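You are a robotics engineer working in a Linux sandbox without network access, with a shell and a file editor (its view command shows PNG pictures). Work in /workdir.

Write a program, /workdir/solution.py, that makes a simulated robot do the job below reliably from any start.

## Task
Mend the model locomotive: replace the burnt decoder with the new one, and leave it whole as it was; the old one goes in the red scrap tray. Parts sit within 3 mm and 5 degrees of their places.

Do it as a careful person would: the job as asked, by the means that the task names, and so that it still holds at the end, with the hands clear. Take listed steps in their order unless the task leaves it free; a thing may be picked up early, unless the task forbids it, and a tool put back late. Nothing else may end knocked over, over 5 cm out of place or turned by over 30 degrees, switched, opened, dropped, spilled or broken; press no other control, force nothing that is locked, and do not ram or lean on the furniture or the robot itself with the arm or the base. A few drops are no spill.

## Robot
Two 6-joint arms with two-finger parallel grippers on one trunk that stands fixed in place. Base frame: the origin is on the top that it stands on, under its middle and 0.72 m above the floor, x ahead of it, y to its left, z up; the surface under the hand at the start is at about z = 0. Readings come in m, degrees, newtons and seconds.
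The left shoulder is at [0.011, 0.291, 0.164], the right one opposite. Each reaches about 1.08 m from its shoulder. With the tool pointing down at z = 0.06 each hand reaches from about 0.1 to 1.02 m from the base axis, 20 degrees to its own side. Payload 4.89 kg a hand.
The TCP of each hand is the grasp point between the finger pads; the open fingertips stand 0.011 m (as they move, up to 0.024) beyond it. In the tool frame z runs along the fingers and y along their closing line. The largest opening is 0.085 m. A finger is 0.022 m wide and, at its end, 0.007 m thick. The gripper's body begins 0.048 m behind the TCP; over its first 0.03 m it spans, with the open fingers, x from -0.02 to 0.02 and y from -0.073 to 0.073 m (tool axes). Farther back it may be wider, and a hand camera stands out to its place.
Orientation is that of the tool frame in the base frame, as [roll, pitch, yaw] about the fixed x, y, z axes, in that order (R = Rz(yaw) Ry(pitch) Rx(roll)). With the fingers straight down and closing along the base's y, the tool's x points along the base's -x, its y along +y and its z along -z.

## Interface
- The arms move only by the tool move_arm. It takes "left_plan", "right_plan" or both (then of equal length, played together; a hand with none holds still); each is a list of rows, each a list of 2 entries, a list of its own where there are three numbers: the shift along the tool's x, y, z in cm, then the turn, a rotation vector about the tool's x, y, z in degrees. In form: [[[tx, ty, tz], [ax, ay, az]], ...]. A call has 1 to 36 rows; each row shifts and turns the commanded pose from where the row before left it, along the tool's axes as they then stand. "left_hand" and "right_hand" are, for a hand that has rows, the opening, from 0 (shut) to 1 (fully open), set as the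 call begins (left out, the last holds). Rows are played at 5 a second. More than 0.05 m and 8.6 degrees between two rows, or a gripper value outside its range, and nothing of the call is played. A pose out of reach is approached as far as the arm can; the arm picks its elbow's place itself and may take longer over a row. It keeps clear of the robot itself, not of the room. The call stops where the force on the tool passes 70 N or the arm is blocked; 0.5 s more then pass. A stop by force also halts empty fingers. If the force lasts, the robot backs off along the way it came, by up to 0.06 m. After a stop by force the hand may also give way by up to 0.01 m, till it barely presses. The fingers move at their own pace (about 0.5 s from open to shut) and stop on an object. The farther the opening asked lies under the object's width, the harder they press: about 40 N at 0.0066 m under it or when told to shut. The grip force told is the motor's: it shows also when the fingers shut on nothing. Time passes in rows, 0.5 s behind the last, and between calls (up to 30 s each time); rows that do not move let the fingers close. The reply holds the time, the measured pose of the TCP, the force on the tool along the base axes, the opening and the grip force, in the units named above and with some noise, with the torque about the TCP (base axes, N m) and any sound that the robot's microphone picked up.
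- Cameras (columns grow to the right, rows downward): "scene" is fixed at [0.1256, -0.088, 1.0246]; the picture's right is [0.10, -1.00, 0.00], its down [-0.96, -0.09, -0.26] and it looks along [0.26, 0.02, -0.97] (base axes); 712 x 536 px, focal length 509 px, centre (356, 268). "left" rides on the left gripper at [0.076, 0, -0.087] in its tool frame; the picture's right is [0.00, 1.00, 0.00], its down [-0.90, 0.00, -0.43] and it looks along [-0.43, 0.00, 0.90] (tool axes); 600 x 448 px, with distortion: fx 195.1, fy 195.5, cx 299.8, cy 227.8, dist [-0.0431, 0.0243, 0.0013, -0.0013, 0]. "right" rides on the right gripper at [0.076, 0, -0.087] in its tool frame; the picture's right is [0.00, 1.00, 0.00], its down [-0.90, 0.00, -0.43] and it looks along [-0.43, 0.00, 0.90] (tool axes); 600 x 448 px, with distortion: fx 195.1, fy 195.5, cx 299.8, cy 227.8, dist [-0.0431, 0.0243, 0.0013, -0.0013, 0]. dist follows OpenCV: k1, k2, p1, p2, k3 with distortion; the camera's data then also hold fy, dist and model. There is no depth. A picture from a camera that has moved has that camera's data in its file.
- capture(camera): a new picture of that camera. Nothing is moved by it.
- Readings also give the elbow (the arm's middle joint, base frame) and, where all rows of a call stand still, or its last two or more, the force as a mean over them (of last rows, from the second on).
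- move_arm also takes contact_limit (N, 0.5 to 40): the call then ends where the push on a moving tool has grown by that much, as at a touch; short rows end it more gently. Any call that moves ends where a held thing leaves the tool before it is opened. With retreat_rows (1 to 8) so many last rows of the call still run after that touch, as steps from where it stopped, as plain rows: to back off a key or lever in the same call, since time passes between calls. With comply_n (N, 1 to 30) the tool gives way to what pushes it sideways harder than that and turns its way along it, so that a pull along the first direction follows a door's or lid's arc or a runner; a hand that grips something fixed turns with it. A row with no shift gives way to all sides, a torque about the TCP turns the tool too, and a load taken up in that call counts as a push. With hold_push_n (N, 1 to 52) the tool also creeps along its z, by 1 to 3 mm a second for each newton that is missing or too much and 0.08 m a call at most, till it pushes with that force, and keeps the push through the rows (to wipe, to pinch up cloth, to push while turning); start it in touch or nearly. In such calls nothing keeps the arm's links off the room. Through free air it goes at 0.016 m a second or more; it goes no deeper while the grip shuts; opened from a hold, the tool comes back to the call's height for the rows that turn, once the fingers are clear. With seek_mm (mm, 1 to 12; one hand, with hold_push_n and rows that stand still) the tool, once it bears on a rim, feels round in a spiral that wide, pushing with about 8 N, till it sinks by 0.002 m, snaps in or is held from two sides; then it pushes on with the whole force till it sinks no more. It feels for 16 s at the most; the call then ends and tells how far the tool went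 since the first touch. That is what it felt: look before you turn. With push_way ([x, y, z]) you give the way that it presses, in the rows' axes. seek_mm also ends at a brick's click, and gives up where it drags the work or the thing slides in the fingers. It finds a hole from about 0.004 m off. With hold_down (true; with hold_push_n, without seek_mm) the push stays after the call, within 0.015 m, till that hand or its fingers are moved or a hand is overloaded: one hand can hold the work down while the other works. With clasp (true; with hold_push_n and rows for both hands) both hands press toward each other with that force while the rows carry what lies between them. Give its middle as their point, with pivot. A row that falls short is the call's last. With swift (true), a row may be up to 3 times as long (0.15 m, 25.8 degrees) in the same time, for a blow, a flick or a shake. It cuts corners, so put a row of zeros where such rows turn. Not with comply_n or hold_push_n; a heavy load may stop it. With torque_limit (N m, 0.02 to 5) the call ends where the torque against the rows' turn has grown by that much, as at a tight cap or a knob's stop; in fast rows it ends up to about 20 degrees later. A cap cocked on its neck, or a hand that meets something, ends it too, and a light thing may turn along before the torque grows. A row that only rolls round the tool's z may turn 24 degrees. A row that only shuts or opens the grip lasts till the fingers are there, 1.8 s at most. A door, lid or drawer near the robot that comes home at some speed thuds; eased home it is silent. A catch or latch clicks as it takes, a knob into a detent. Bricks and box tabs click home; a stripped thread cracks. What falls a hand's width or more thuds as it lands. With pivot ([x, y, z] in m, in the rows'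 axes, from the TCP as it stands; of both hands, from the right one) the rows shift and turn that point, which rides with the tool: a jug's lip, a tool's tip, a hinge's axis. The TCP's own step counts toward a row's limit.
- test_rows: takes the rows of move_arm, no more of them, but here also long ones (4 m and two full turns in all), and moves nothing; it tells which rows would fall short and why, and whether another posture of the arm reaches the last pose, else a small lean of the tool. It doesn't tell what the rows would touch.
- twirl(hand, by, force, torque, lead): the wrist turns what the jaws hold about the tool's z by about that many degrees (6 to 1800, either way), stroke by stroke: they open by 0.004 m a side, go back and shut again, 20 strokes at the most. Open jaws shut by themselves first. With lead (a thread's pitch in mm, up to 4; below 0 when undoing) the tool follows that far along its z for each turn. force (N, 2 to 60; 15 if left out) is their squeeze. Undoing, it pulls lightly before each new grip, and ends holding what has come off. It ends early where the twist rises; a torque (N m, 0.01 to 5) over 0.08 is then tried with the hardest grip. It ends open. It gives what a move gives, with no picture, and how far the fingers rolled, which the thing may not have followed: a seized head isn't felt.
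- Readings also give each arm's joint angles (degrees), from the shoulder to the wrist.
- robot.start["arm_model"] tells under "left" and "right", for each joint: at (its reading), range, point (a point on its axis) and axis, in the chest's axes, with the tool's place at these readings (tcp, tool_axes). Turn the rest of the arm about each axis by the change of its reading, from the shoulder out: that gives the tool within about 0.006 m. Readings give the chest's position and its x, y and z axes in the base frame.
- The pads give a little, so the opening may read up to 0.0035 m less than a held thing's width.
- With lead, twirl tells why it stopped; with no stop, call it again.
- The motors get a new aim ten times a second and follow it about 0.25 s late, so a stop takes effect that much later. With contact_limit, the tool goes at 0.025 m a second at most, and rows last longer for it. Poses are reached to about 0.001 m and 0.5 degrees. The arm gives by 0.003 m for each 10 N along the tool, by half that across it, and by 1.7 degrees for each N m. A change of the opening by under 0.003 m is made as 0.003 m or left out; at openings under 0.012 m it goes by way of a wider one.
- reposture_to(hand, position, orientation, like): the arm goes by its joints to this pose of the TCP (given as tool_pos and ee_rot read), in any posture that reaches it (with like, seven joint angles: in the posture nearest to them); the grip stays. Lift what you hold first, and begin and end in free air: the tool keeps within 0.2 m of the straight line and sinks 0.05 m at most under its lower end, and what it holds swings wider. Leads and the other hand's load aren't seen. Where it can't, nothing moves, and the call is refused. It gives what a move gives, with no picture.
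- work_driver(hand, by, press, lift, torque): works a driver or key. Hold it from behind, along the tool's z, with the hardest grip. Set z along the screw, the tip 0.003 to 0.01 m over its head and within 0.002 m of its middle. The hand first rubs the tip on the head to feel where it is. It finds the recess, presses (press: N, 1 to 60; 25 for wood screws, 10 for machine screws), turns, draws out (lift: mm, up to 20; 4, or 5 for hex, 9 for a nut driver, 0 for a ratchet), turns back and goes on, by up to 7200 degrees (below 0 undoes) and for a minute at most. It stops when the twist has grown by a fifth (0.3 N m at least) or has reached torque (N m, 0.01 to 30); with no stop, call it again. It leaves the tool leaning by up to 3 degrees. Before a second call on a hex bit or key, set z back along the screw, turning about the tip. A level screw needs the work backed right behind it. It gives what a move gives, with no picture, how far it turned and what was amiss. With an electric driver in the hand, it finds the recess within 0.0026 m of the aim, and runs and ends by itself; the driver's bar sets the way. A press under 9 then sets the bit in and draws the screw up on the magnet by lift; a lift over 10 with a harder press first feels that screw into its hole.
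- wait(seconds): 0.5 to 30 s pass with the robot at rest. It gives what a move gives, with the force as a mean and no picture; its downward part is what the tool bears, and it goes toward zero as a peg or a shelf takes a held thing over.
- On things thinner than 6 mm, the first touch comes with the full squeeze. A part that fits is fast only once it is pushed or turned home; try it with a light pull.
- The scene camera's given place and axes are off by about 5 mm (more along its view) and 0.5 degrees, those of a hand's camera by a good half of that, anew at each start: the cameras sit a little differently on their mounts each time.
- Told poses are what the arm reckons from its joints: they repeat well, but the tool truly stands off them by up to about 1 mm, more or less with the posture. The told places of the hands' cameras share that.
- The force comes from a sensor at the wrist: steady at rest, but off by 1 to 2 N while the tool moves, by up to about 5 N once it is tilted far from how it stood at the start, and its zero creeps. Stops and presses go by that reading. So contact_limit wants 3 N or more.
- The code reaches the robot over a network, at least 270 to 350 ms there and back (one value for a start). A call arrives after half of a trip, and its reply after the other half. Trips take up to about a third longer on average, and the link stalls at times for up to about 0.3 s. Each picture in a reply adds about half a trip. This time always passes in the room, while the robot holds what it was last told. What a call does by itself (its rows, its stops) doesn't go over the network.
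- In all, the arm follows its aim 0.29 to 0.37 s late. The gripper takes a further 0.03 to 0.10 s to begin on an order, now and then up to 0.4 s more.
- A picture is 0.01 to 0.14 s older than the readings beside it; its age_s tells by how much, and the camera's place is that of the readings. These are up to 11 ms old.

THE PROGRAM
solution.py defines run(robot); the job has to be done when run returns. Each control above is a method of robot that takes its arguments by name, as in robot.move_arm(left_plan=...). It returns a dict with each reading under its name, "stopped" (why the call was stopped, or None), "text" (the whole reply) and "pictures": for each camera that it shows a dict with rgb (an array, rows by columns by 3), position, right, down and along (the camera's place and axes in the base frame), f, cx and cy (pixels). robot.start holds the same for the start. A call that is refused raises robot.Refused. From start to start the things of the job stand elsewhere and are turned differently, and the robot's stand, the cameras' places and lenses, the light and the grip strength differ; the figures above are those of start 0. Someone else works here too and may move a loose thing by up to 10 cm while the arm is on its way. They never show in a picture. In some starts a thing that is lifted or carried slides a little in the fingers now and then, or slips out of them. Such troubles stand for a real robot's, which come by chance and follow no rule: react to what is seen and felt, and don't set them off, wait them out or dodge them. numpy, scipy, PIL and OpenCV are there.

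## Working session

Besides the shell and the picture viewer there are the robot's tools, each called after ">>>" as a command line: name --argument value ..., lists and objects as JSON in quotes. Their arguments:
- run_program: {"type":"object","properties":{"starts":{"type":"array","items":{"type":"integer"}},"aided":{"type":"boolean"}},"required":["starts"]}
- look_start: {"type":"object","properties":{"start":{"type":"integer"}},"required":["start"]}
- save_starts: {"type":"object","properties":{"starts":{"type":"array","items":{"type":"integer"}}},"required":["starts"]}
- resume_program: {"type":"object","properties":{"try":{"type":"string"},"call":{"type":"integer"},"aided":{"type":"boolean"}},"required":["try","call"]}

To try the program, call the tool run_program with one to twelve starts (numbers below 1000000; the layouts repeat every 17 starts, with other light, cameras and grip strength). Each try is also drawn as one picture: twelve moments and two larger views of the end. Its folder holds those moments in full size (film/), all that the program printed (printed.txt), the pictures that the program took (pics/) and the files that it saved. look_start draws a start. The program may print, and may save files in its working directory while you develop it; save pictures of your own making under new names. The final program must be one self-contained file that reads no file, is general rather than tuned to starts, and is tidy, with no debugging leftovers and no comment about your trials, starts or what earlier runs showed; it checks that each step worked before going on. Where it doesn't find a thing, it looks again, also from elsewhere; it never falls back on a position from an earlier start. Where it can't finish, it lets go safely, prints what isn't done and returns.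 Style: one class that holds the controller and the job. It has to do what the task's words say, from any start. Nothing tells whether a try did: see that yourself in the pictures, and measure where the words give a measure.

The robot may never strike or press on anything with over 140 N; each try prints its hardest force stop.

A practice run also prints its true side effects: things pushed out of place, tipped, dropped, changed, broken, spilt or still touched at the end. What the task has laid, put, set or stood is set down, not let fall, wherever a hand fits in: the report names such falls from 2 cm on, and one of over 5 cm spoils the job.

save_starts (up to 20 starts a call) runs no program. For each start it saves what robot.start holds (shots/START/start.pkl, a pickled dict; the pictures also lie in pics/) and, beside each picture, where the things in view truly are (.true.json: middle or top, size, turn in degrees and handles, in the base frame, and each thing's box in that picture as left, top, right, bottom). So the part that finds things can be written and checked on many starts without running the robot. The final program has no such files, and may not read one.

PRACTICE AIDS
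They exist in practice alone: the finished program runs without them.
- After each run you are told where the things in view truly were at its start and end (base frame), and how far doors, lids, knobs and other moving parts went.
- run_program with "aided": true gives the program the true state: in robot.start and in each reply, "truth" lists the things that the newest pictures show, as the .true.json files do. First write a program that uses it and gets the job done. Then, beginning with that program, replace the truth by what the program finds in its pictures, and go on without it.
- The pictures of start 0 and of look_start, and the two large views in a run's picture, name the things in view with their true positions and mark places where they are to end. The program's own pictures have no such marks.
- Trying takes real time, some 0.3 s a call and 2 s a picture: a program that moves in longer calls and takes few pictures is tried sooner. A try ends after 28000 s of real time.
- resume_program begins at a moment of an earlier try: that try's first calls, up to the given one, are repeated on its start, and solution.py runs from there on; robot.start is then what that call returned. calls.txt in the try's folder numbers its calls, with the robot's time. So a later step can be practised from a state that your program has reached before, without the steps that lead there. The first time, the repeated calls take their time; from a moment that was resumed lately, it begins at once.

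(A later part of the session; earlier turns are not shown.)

```bash
cd /workdir && ls && wc -l src/*.py && cat src/0_head.py
```

```text
dev
pics
runs
shots
solution.py
src
src_v1
start0
  234 src/0_head.py
  226 src/1_motion.py
  432 src/2_vision.py
  280 src/3_job.py
 1172 total
"""Replaces the burnt decoder of a model locomotive, working with the left arm and the camera on its hand.

Every thing is modelled as a few coloured boxes. The models are matched to the pictures to find the things,
and the same boxes keep the arm clear of them. Poses are 4 x 4 matrices; lengths are in m, angles in degrees.
"""
import re
from itertools import islice, product
from types import SimpleNamespace

import cv2
import numpy as np
from scipy import ndimage
from scipy.sparse.csgraph import dijkstra
from scipy.spatial.distance import cdist
from scipy.spatial.transform import Rotation

MM = 0.001
X, Y, Z = np.eye(3)
WIDE_OPEN = 0.085
HOVER = 0.035
Trouble = RuntimeError


def turned(vector):
    """Rotation matrix of a rotation vector."""
    return cv2.Rodrigues(np.radians(np.asarray(vector, float)))[0]


def turn_of(matrix):
    """Rotation vector of a rotation matrix or a pose."""
    return Rotation.from_matrix(matrix[:3, :3]).as_rotvec(degrees=True)


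def frame(place=(0, 0, 0), axes=np.eye(3)):
    pose = np.eye(4)
    pose[:3, :3], pose[:3, 3] = axes, place
    return pose


def inverse(pose):
    return frame(-pose[:3, :3].T @ pose[:3, 3], pose[:3, :3].T)


def carried(pose, points):
    return np.asarray(points) @ pose[:3, :3].T + pose[:3, 3]


def raised(pose, height):
    return frame(Z * height) @ pose


def nudged(pose, change, axes=np.eye(3)):
    """The pose shifted by change[:3] (mm) along the axes and turned by change[3:] about its own origin."""
    return frame(pose[:3, 3] + axes @ change[:3] * MM, turned(axes @ change[3:]) @ pose[:3, :3])


def heading(pose):
    return np.degrees(np.arctan2(pose[1, 0], pose[0, 0]))


def facing(tool):
    """The yaw toward which a tool's camera looks."""
    return np.degrees(np.arctan2(-tool[0, 1], tool[1, 1]))


def tilt(pose):
    return np.degrees(np.arccos(np.clip(pose[2, 2], -1, 1)))


def wrapped(angle):
    return (angle + 180) % 360 - 180


def apart(a, b):
    """Distance and angle between two poses."""
    return np.linalg.norm(a[:3, 3] - b[:3, 3]), np.linalg.norm(turn_of(inverse(a) @ b))


def pointing_down(yaw, lean=0):
    """Tool axes with the camera looking toward yaw; a positive lean lifts the camera."""
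    return turned(Z * yaw) @ turned(Y * (180 + lean))


def between(start, goal, step, about=0):
    """Poses along a straight line, at most a step apart, turning round the vertical by about so many degrees."""
    change = goal[:3, :3] @ start[:3, :3].T
    _, _, z, w = Rotation.from_matrix(change).as_quat()
    spin = about + wrapped(2 * np.degrees(np.arctan2(z, w)) - about)
    lean, shift = turn_of(turned(-Z * spin) @ change), goal[:3, 3] - start[:3, 3]
    count = 1 + int(max(np.linalg.norm(shift) / step, np.hypot(spin, np.linalg.norm(lean)) / 7.5))
    return [frame(start[:3, 3] + shift * t, turned(Z * spin * t) @ turned(lean * t) @ start[:3, :3])
            for t in np.arange(1, count + 1) / count]


def reach_of_tips(opening):
    """How far the fingertips stand beyond the TCP; they advance as they shut."""
    return np.sqrt(0.057 ** 2 - (opening / 2 - 0.0055) ** 2) - 0.0324


def moved(poses, spheres):
    """Spheres (x, y, z, radius) carried to a pose, or to each of many."""
    centres = spheres[:, :3] @ np.swapaxes(poses[..., :3, :3], -1, -2) + poses[..., None, :3, 3]
    return np.concatenate([centres, np.broadcast_to(spheres[:, 3:], (*centres.shape[:-1], 1))], -1)


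def lowest(spheres):
    return (spheres[..., 2] - spheres[..., 3]).min(-1)


def gap(spheres, solids, balls):
    """The least distance of each set of spheres from the balls and the solids, each a pose and its boxes."""
    def outside(points, parts):
        out = np.maximum(parts[:, 0] - points[:, None], points[:, None] - parts[:, 1])
        return (np.linalg.norm(np.maximum(out, 0), axis=2) + np.minimum(out.max(2), 0)).min(1)

    centres, radii = spheres[..., :3].reshape(-1, 3), spheres[..., 3].ravel()
    gaps = (cdist(centres, balls[:, :3]) - balls[:, 3]).min(1, initial=1)
    for pose, parts in solids:
        local = carried(inverse(pose), centres)
        margin = radii[:, None] + 0.04
        near = np.all((local > parts.min((0, 1)) - margin) & (local < parts.max((0, 1)) + margin), 1)
        gaps[near] = np.minimum(gaps[near], outside(local[near], parts))
    return np.minimum(gaps - radii, 0.04).reshape(spheres.shape[:-1]).min(-1)


def arm_spheres(corners):
    """Spheres along an arm's links, from the corners of its middle line: shoulder, elbow (2), wrist (3), hand."""
    links = ((0.06, 12, 0), (0.06, 4, 0), (0.042, 14, 0), (0.044, 5, 0.15), (0.044, 4, 0.15), (0.044, 5, 0.1))
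    spheres = []
    for start, end, (radius, count, overhang) in zip(corners, corners[1:], links):
        centres = np.linspace(start + overhang * (start - end), end, count, axis=-2)
        spheres.append(np.concatenate([centres, np.full_like(centres[..., :1], radius)], -1))
    return np.concatenate(spheres, -2)


def filled(shape):
    """Points all through a model, as spheres without a radius."""
    grids = [product(*[np.linspace(a, b, 2 + int((b - a) / 0.016)) for a, b in box.T], [0]) for box in shape.boxes]
    return np.array([point for grid in grids for point in grid])


def resting(name, pose, floor=0):
    """The pose, lowered or raised till the named thing touches a floor."""
    return raised(pose, floor - lowest(moved(pose, filled(MODELS[name]))))


def boxes(*limits):
    """Boxes from (x0, x1, y0, y1, z0, z1) in mm, as an array [box, low or high, axis] in m."""
    return np.array(limits, float).reshape(-1, 3, 2).transpose(0, 2, 1) * MM


def cast(parts, origin, directions):
    """How many times its direction each ray goes till it meets each box: [box, ...], infinite for a miss."""
    pace = 1 / np.moveaxis(directions + 1e-9, -1, 0).astype(np.float32, order="C")
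    reaches = []
    for box in parts:
        low, high = (np.moveaxis(np.atleast_2d(corner - origin), -1, 0).astype(np.float32) * pace for corner in box)
        enter, leave = np.minimum(low, high).max(0), np.maximum(low, high).min(0)
        reaches.append(np.where((enter <= leave) & (leave > 0), enter, np.inf))
    return np.array(reaches)


def lettering(word):
    """The ink of a decoder's label, 0.25 mm a pixel, less what looks the same when turned half round."""
    canvas = cv2.putText(np.zeros((200, 900), np.uint8), word, (20, 150), cv2.FONT_HERSHEY_SIMPLEX, 5, 255, 22)
    left, top, width, height = cv2.boundingRect(canvas)
    ink = cv2.resize(np.float32(canvas[top:top + height, left:left + width]), (75, 10), interpolation=cv2.INTER_AREA)
    ink = cv2.GaussianBlur(np.pad(ink, ((11, 12), (7, 7))), (0, 0), 1.3)
    ink -= ink[::-1, ::-1].copy()
    ink -= cv2.GaussianBlur(ink, (0, 0), 14)
    return ink / np.linalg.norm(ink)


def sort_colours(rgb):
    """For each colour, every pixel's vote for (above 0) or against it, after balancing the picture by the mat's green."""
    smooth = cv2.GaussianBlur(rgb, (3, 3), 0.6).astype(np.float32)
    for _ in range(2):
        hue, saturation, value = cv2.split(cv2.cvtColor(smooth, cv2.COLOR_RGB2HSV))
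        green = (hue > 110) & (hue < 192) & (saturation > 0.14) & (value > 35)
        if green.mean() > 0.05:
            smooth *= np.float32([101, 140, 119]) / np.median(smooth[green], 0)
    hue = wrapped(hue)
    vivid, neutral = (saturation > 0.45) & (value > 45), (saturation < 0.24) & ~green
    blue = (hue > -153) & (hue < -85) & (saturation > np.where(hue < -145, 0.42, 0.27)) & (value > 55)
    masks = dict(green=green, blue=blue, grey=neutral, pale=neutral & (value > 100),
                 white=(saturation < 0.3) & ~green & (value > 125), dark=(saturation < 0.55) & ~green & (value < 110),
                 red=vivid & (np.abs(hue) < 13), orange=vivid & (hue >= 13) & (hue < 40),
                 yellow=vivid & (hue >= 40) & (hue < 72),
                 pink=(saturation > 0.14) & ~vivid & (hue > -45) & (hue < 18) & (value > 125))
    votes = {colour: 2 * mask.astype(np.int8) - 1 for colour, mask in masks.items()}
    votes["blue"][~blue & (hue > -153) & (hue < -20) & (saturation > 0.27) & (value < 125)] = 0
    votes["label"] = np.where(masks["white"], 1, np.where(blue | vivid | (value < 70), -1, 0)).astype(np.int8)
    return dict(votes, chimney=6 * votes["dark"], any=0 * votes["dark"])


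def model(*parts):
    """A thing as boxes. A part is (colour, rounding of its edges in mm or None if they are not measured, limits)."""
    return SimpleNamespace(parts=parts, colours=[part[0] for part in parts], boxes=boxes(*[part[2] for part in parts]))


# Weights of red, green and blue in which a part of this colour is brighter than what lies around it.
TINTS = dict(orange=(1, -0.4, -0.6), blue=(-0.5, -0.5, 1), yellow=(0.5, 0.5, -1), green=(-0.5, 1, -0.5),
             label=(0.7, 0.3, 0), grey=(1, -1.4, 0.4), pale=(0.8, -0.8, 0.8), pink=(1, -1, 0))

DECODER = (("blue", 1, (-14.8, 14.8, -8.8, 8.8, -6, 6)), ("label", 0, (-11.5, 11.5, -5, 5, 6, 6.1)),
           ("dark", None, (-6.5, 6.5, -3.5, 3.5, -12, -6)))
MODELS = {
    "chassis": model(("orange", None, (-76, -28, -25, 25, 52, 106)), ("pale", 2.3, (-78.7, -27.2, -27.5, 27.5, 105.4, 111)),
                     ("grey", 1.1, (-114.8, 114.8, -47.9, 47.9, 0, 11)), ("grey", None, (-82, 82, -27, 27, 10, 52)),
                     ("yellow", 0.3, (82, 84.2, -28.1, 28.1, 25, 51.5)), ("yellow", None, (-84, -82, -28, 28, 25, 51.5)),
                     ("green", 0, (29.9, 60, -14.1, 14.1, 52, 52.8)), ("grey", None, (37.5, 56.5, -6.5, 6.5, 52, 61)),
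                     ("any", None, (-16, 29, -9, 9, 52, 70)), ("grey", None, (-95, 95, -5, 5, 10, 36)),
                     ("grey", None, (63, 68, -17, 17, 52, 58)), ("grey", None, (-21, -16, -17, 17, 52, 58))),
    "hood": model(("orange", 0.2, (-49.25, 49.25, -20.2, 20.2, -19, 19.4)), ("chimney", None, (-2, 2, -2, 2, 19, 30)),
                  ("any", None, (-49.3, 49.3, -15, 15, -11, 13)), ("any", None, (-46, 46, -20.25, 20.25, -16, -12))),
    "new decoder": model(*DECODER),
    "old decoder": model(*DECODER, ("any", None, (-4, 16, -10, 10, 6, 6.5)), ("dark", None, (0, 12, -6, 6, 6, 6.6))),
    "tray": model(("red", None, (-60, 60, -45, 45, 0, 4)),
                  ("red", None, (-60, -57, -45, 45, 0, 26)), ("red", None, (57, 60, -45, 45, 0, 26)),
                  ("red", None, (-60, 60, -45, -42, 0, 26)), ("red", None, (-60, 60, 42, 45, 0, 26))),
    "holder": model(("pink", 0.5, (-40, 40, -30, 30, 0, 12))),
    "leaflet": model(*[("any", None, (19 * step, 207, -212, 212, 0, 33.5 * (step + 1))) for step in range(8)]),
}
LEAFLET_FOOT = model(("white", None, (0, 25, -210, 210, 0, 1)), ("green", None, (-12, 20, -240, 240, -1, 0)))
MAST = boxes((-110, 75, -50, 50, 0, 130), (-60, 25, -35, 35, 0, 1200))
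SEATS = {"hood": np.array([24.2, 0, 71]), "old decoder": np.array([47, 0, 67]), "new decoder": np.array([47, 0, 67])}
TWINS = {"old decoder": "new decoder", "new decoder": "old decoder"}
HALF_TURN = frame(axes=turned(Z * 180))

# How far (mm along, degrees about x, y, z) a pose may be from its estimate.
STANDING = np.array([10, 10, 0, 0, 0, 10])
LOOSE = np.array([5, 5, 5, 15, 15, 15])
IN_HAND = np.array([1.5, 0.3, 6, 0.3, 8, 0.5])
MOUNT = np.array([3, 3, 5, 0.4, 0.4, 0.4])
```

```bash
cd /workdir && cat src/1_motion.py
```

```text
    def __init__(self, robot):
        self.robot, self.state, self.arms = robot, robot.start, robot.start["arm_model"]
        self.chest = frame(self.state["chest position"], np.array(self.state["chest axes"]).T)
        self.camera = (inverse(self.tool()) @ self.camera_pose(self.state["pictures"]["left"]))[:3, 3]
        self.mount = np.eye(4)                     # how the camera truly sits, against its told place
        self.fixtures = {"mast": (np.eye(4), MAST)}
        self.idle_arm = self.right_arm()
        self.poses = {}                            # things at rest
        self.fitted = ["old decoder", "hood"]      # parts on the chassis
        self.held, self.in_hand, self.held_width = None, None, 0
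        self.latched = False                       # whether the last sound of a catch was its snap

    # What is where

    def shape(self, name, ignore=()):
        """A thing's model; that of the chassis includes the parts on it."""
        if name != "chassis":
            return MODELS[name]
        extras = [(colour, rounding, np.add(limits, np.repeat(SEATS[part], 2)))
                  for part in self.fitted if part not in ignore for colour, rounding, limits in MODELS[part].parts]
        return model(*MODELS[name].parts, *extras)

    def solids(self, ignore=()):
        things = [(pose, self.shape(name, ignore).boxes) for name, pose in self.poses.items() if name not in ignore]
        return things + list(self.fixtures.values())

    def seat(self, name):
        return self.poses["chassis"] @ frame(SEATS[name] * MM)

    def pose_of(self, name):
        return self.seat(name) if name in self.fitted else self.poses[name]

    # Kinematics and clearance

    def tool(self, hand="left"):
        axes = Rotation.from_euler("xyz", self.state[hand + "_ee_rot"], degrees=True).as_matrix()
        return frame(self.state[hand + "_tool_pos"], axes)

    def joints(self, hand="left"):
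        return np.array(self.state[hand + "_joint angles"], float)

    def width(self):
        return self.state["left_gripper_width"]

    def chain(self, hand, angles):
        """The joints' points and axes and the tool's pose at these joint angles."""
        arm, pose, points, axes = self.arms[hand], self.chest, [], []
        for point, axis, change in zip(np.array(arm["point"]), np.array(arm["axis"]), angles - arm["at"]):
            points.append(carried(pose, point))
            axes.append(pose[:3, :3] @ axis)
            turn = turned(axis * change)
            pose = pose @ frame(point - turn @ point, turn)
        return np.array(points), np.array(axes), pose @ frame(arm["tcp"], np.array(arm["tool_axes"]).T)

    def column(self, hand):
        """Spheres over the base of an arm."""
        top = carried(self.chest, self.arms[hand]["point"][0])
        return np.linspace([*top[:2], 0, 0.075], [*top, 0.07], 6)

    def right_arm(self):
        """Spheres over the right arm as it stands."""
        (base, shoulder, _, elbow, wrist1, wrist2, _), axes, tool = self.chain("right", self.joints("right"))
        corners = [shoulder, elbow + axes[1] * ((shoulder - elbow) @ axes[1]), elbow, wrist1, wrist2,
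                   carried(tool, Z * carried(inverse(tool), wrist2)[2]), tool[:3, 3]]
        housing = np.linspace([*base, 0.065], [*base + 1.15 * (shoulder - base), 0.065], 5)
        return np.vstack([self.column("right"), housing, arm_spheres(corners)])

    def left_arm(self, tools):
        """The left arm in its usual posture at each of many tool poses.

        Returns its spheres, a measure of the room left to the joints' limits, and the yaw wound up in the wrist.
        """
        model = self.arms["left"]
        points, (_, across, *_, roll, _) = np.array(model["point"]), np.array(model["axis"])
        aside = np.abs((points - points[0]) @ across)
        upper, fore = (np.linalg.norm(np.cross(points[k] - points[i], across)) for i, k in ((1, 3), (3, 4)))
        base, (x, y, z, tcp) = carried(self.chest, points[0]), np.moveaxis(tools[:, :3], 2, 0)
        crossing = tcp - z * ((model["tcp"] - points[5]) @ model["tool_axes"][2])
        radius = np.linalg.norm((crossing - base)[:, :2], axis=1)
        bearing = np.arctan2(*(crossing - base).T[1::-1]) + np.arcsin(np.minimum(aside[5] / radius, 1))
        ahead = np.c_[np.cos(bearing), np.sin(bearing), 0 * bearing]
        right = np.cross(ahead, Z)
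        bend = np.linalg.norm(np.cross(right, z), axis=1)
        link = np.cross(right, z) / np.maximum(bend, 0.01)[:, None]
        wrist = crossing - link * abs((points[6] - points[5]) @ roll) - aside[5] * right
        span = np.linalg.norm(wrist - base, axis=1, keepdims=True)
        along, way = (upper ** 2 - fore ** 2 + span ** 2) / (2 * span), (wrist - base) / span
        elbow = base + way * along + np.cross(right, way) * np.sqrt(np.maximum(upper ** 2 - along ** 2, 0))
        corners = [base + aside[1] * right, elbow + aside[1] * right, elbow + aside[3] * right, wrist + aside[4] * right,
                   wrist + aside[5] * right, crossing, tcp - 0.105 * z]
        twist = np.degrees(np.arctan2(-np.sum(link * y, 1), -np.sum(link * x, 1)))
        limits = [np.sum((elbow - base) * ahead, 1) + 0.55 * upper, upper + fore - 0.015 - span[:, 0], span[:, 0] - 0.14,
                  radius - aside[5] - 0.03, bend - 0.35, (model["range"][6][1] - 4 - np.abs(twist)) / 100]
        return arm_spheres(corners), np.min(limits, 0), twist + np.degrees(bearing)

    def hand_spheres(self, opening):
        """Spheres in the tool frame that cover fingers, knuckles and camera."""
        tip, pad = reach_of_tips(opening), opening / 2
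        finger = [(x, pad + 0.0035, tip - back, 0.0035) for x in (-0.0075, 0, 0.0075) for back in (0.0035, 0.011, 0.019)]
        finger += [(x, pad + 0.009, tip - back, 0.009) for x in (-0.005, 0.005) for back in (0.031, 0.043)]
        finger += [(0, pad * 0.7 + 0.026, tip - 0.06, 0.018), (0, pad * 0.35 + 0.04, -0.068, 0.022)]
        body = [(0, 0, -0.068, 0.022), (*self.camera - 0.012 * Z, 0.032), (0.045, 0, -0.12, 0.025)]
        return np.vstack([finger, np.array(finger) * [1, -1, 1, 1], body])

    def hand_and_load(self, opening):
        spheres = self.hand_spheres(opening)
        return np.vstack([spheres, moved(self.in_hand, filled(MODELS[self.held]))]) if self.held else spheres

    def hand_room(self, tools, hand, solids):
        """The room round the hand at each pose; the controller keeps it well away from the robot itself."""
        spheres, robot = moved(tools, hand), np.vstack([self.idle_arm, self.column("left")]) + [0, 0, 0, 0.014]
        return np.minimum(gap(spheres, solids, robot), lowest(spheres) + MM)

    def arm_room(self, tools, solids):
        """The room round the left arm at each pose, beyond a margin."""
        spheres, to_limits, _ = self.left_arm(tools)
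        return np.minimum(np.minimum(gap(spheres, solids, self.idle_arm), lowest(spheres)) - 0.012, to_limits)

    def fits(self, tools, hand, margin, solids):
        return (self.hand_room(tools, hand, solids) > margin) & (self.arm_room(tools, solids) > 0)

    # Motion

    def rows(self, poses, hand="left"):
        steps = [inverse(a) @ b for a, b in zip([self.tool(hand)] + poses, poses)]
        return [[(step[:3, 3] * 100).tolist(), turn_of(step).tolist()] for step in steps]

    def play(self, poses, hand="left", opening=None, **options):
        """Leads the tool through the poses and returns why it stopped early, or None."""
        rows = self.rows(poses, hand)
        if opening is not None:
            options[hand + "_hand"] = float(np.clip(opening / WIDE_OPEN, 0, 1))
        for first in range(0, len(rows), 36):
            self.state = self.robot.move_arm(**{hand + "_plan": rows[first:first + 36]}, **options)
            for sound in re.findall(r"snap|pop", " ".join(re.findall(r"heard:.*", self.state["text"]))):
                self.latched = sound == "snap"
            if self.held and self.width() < self.held_width - 5 * MM:
                name, self.held = self.held, None
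                self.poses[name] = resting(name, self.tool() @ self.in_hand)
                raise Trouble(f"the {name} slipped out of the fingers")
            if self.state["stopped"]:
                return self.state["stopped"]
        return None

    def go(self, poses, **options):
        if self.play(poses, **options):
            raise Trouble(f"the arm was stopped ({self.state['stopped']})")

    def slide(self, goal, step=0.015, **options):
        self.go(between(self.tool(), goal, step) + [goal] * 2, **options)

    def settle(self, goal):
        """Comes to a pose in free air, to within a fraction of a millimetre."""
        for _ in range(2):
            distance, angle = apart(self.tool(), goal)
            if distance > 0.3 * MM or angle > 0.4:
                self.slide(goal, 0.005)

    def feel_down(self, goal, beyond):
        """Lowers the tool to a pose and beyond till it touches. Returns how far above the pose it stopped."""
        near = raised(goal, min(8 * MM, self.tool()[2, 3] - goal[2, 3]))
        self.play(between(self.tool(), near, 3 * MM) + between(near, raised(goal, -beyond), MM), contact_limit=4)
        return self.tool()[2, 3] - goal[2, 3]

    def grip(self, opening):
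        self.play([self.tool()] * 4, opening=opening)

    def route(self, goal):
        """The shortest clear way to a pose, by points over its ends and over the mat's middle; None if there is none."""
        hand, solids = self.hand_and_load(self.width()), self.solids()
        step, margin = (0.025, 0.02) if self.held else (0.035, 0.015)

        def room(tools):
            return np.minimum(self.arm_room(tools, solids), self.hand_room(tools, hand, solids) - margin)

        ends = (self.tool(), goal)
        rises = [0, 0.02, 0.04, 0.07, 0.1, 0.14, 0.19, 0.25]
        hubs = [frame(place, turned(Z * swing) @ end[:3, :3])
                for place in product((0.24, 0.36), (-0.15, 0.08), (0.14, 0.24, 0.34)) for end in ends for swing in (-25, 25)]
        nodes = np.array([raised(end, rise) for rise in rises for end in ends] + hubs)
        lack, yaws = np.minimum(room(nodes), 0), self.left_arm(nodes)[2]
        usable = lack >= np.r_[np.tile(lack[:2], len(rises)), np.zeros(len(hubs))] - MM
        costs = cdist(nodes[:, :3, 3], nodes[:, :3, 3]) + np.abs(yaws - yaws[:, None]) / 1000 + 0.03
        costs[~usable], costs[:, ~usable], legs = np.inf, np.inf, {}
        while (towards := dijkstra(costs, indices=1, return_predecessors=True)[1])[0] >= 0:
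            poses, a = [], 0
            while a != 1:
                b = towards[a]
                if (a, b) not in legs:
                    legs[a, b] = between(nodes[a], nodes[b], step, yaws[b] - yaws[a])
                    least = np.linspace(lack[a], lack[b], len(legs[a, b]) + 1)[1:] - 2 * MM
                    if np.any(room(np.array(legs[a, b])) < least):
                        costs[b, a] = np.inf
                        break
                poses, a = poses + legs[a, b] + [nodes[b]], b
            else:
                return poses
        return None

    def can_reach(self, goal):
        """Whether a clear way leads to above a pose, and the robot confirms that it can follow it down to there."""
        poses = self.route(raised(goal, HOVER))
        return bool(poses) and "fall short" not in self.robot.test_rows(
            left_plan=self.rows(poses[::-1 - len(poses) // 30][::-1] + [goal]))["text"]

    def travel(self, goal):
        poses = self.route(goal)
        if poses is None:
            raise Trouble("there is no clear way for the arm")
        self.go(poses)

    def park_idle_arm(self):
        """Stands the right arm upright and turns its shoulder away from the work."""
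        start = self.joints("right")
        folded = np.array([min(start[0], -30), -33, 0, 82, 49, 90, start[6]])
        away = np.r_[-140, folded[1:]]
        upright = np.array([-140, -8, 0, 26, 18, 90, start[6]])
        way = np.vstack([np.linspace(start, folded, 14), np.linspace(folded, away, 18), np.linspace(away, upright, 10)])
        poses = [self.chain("right", angles)[2] for angles in way]
        offset = inverse(poses[0]) @ self.tool("right")
        poses = [pose @ offset for pose in poses]
        if self.play(poses, "right"):
            reached = np.argmin(np.abs(way - self.joints("right")).max(1))
            self.play(between(self.tool("right"), poses[max(reached - 3, 0)], 0.03), "right")
        self.idle_arm = self.right_arm()
```

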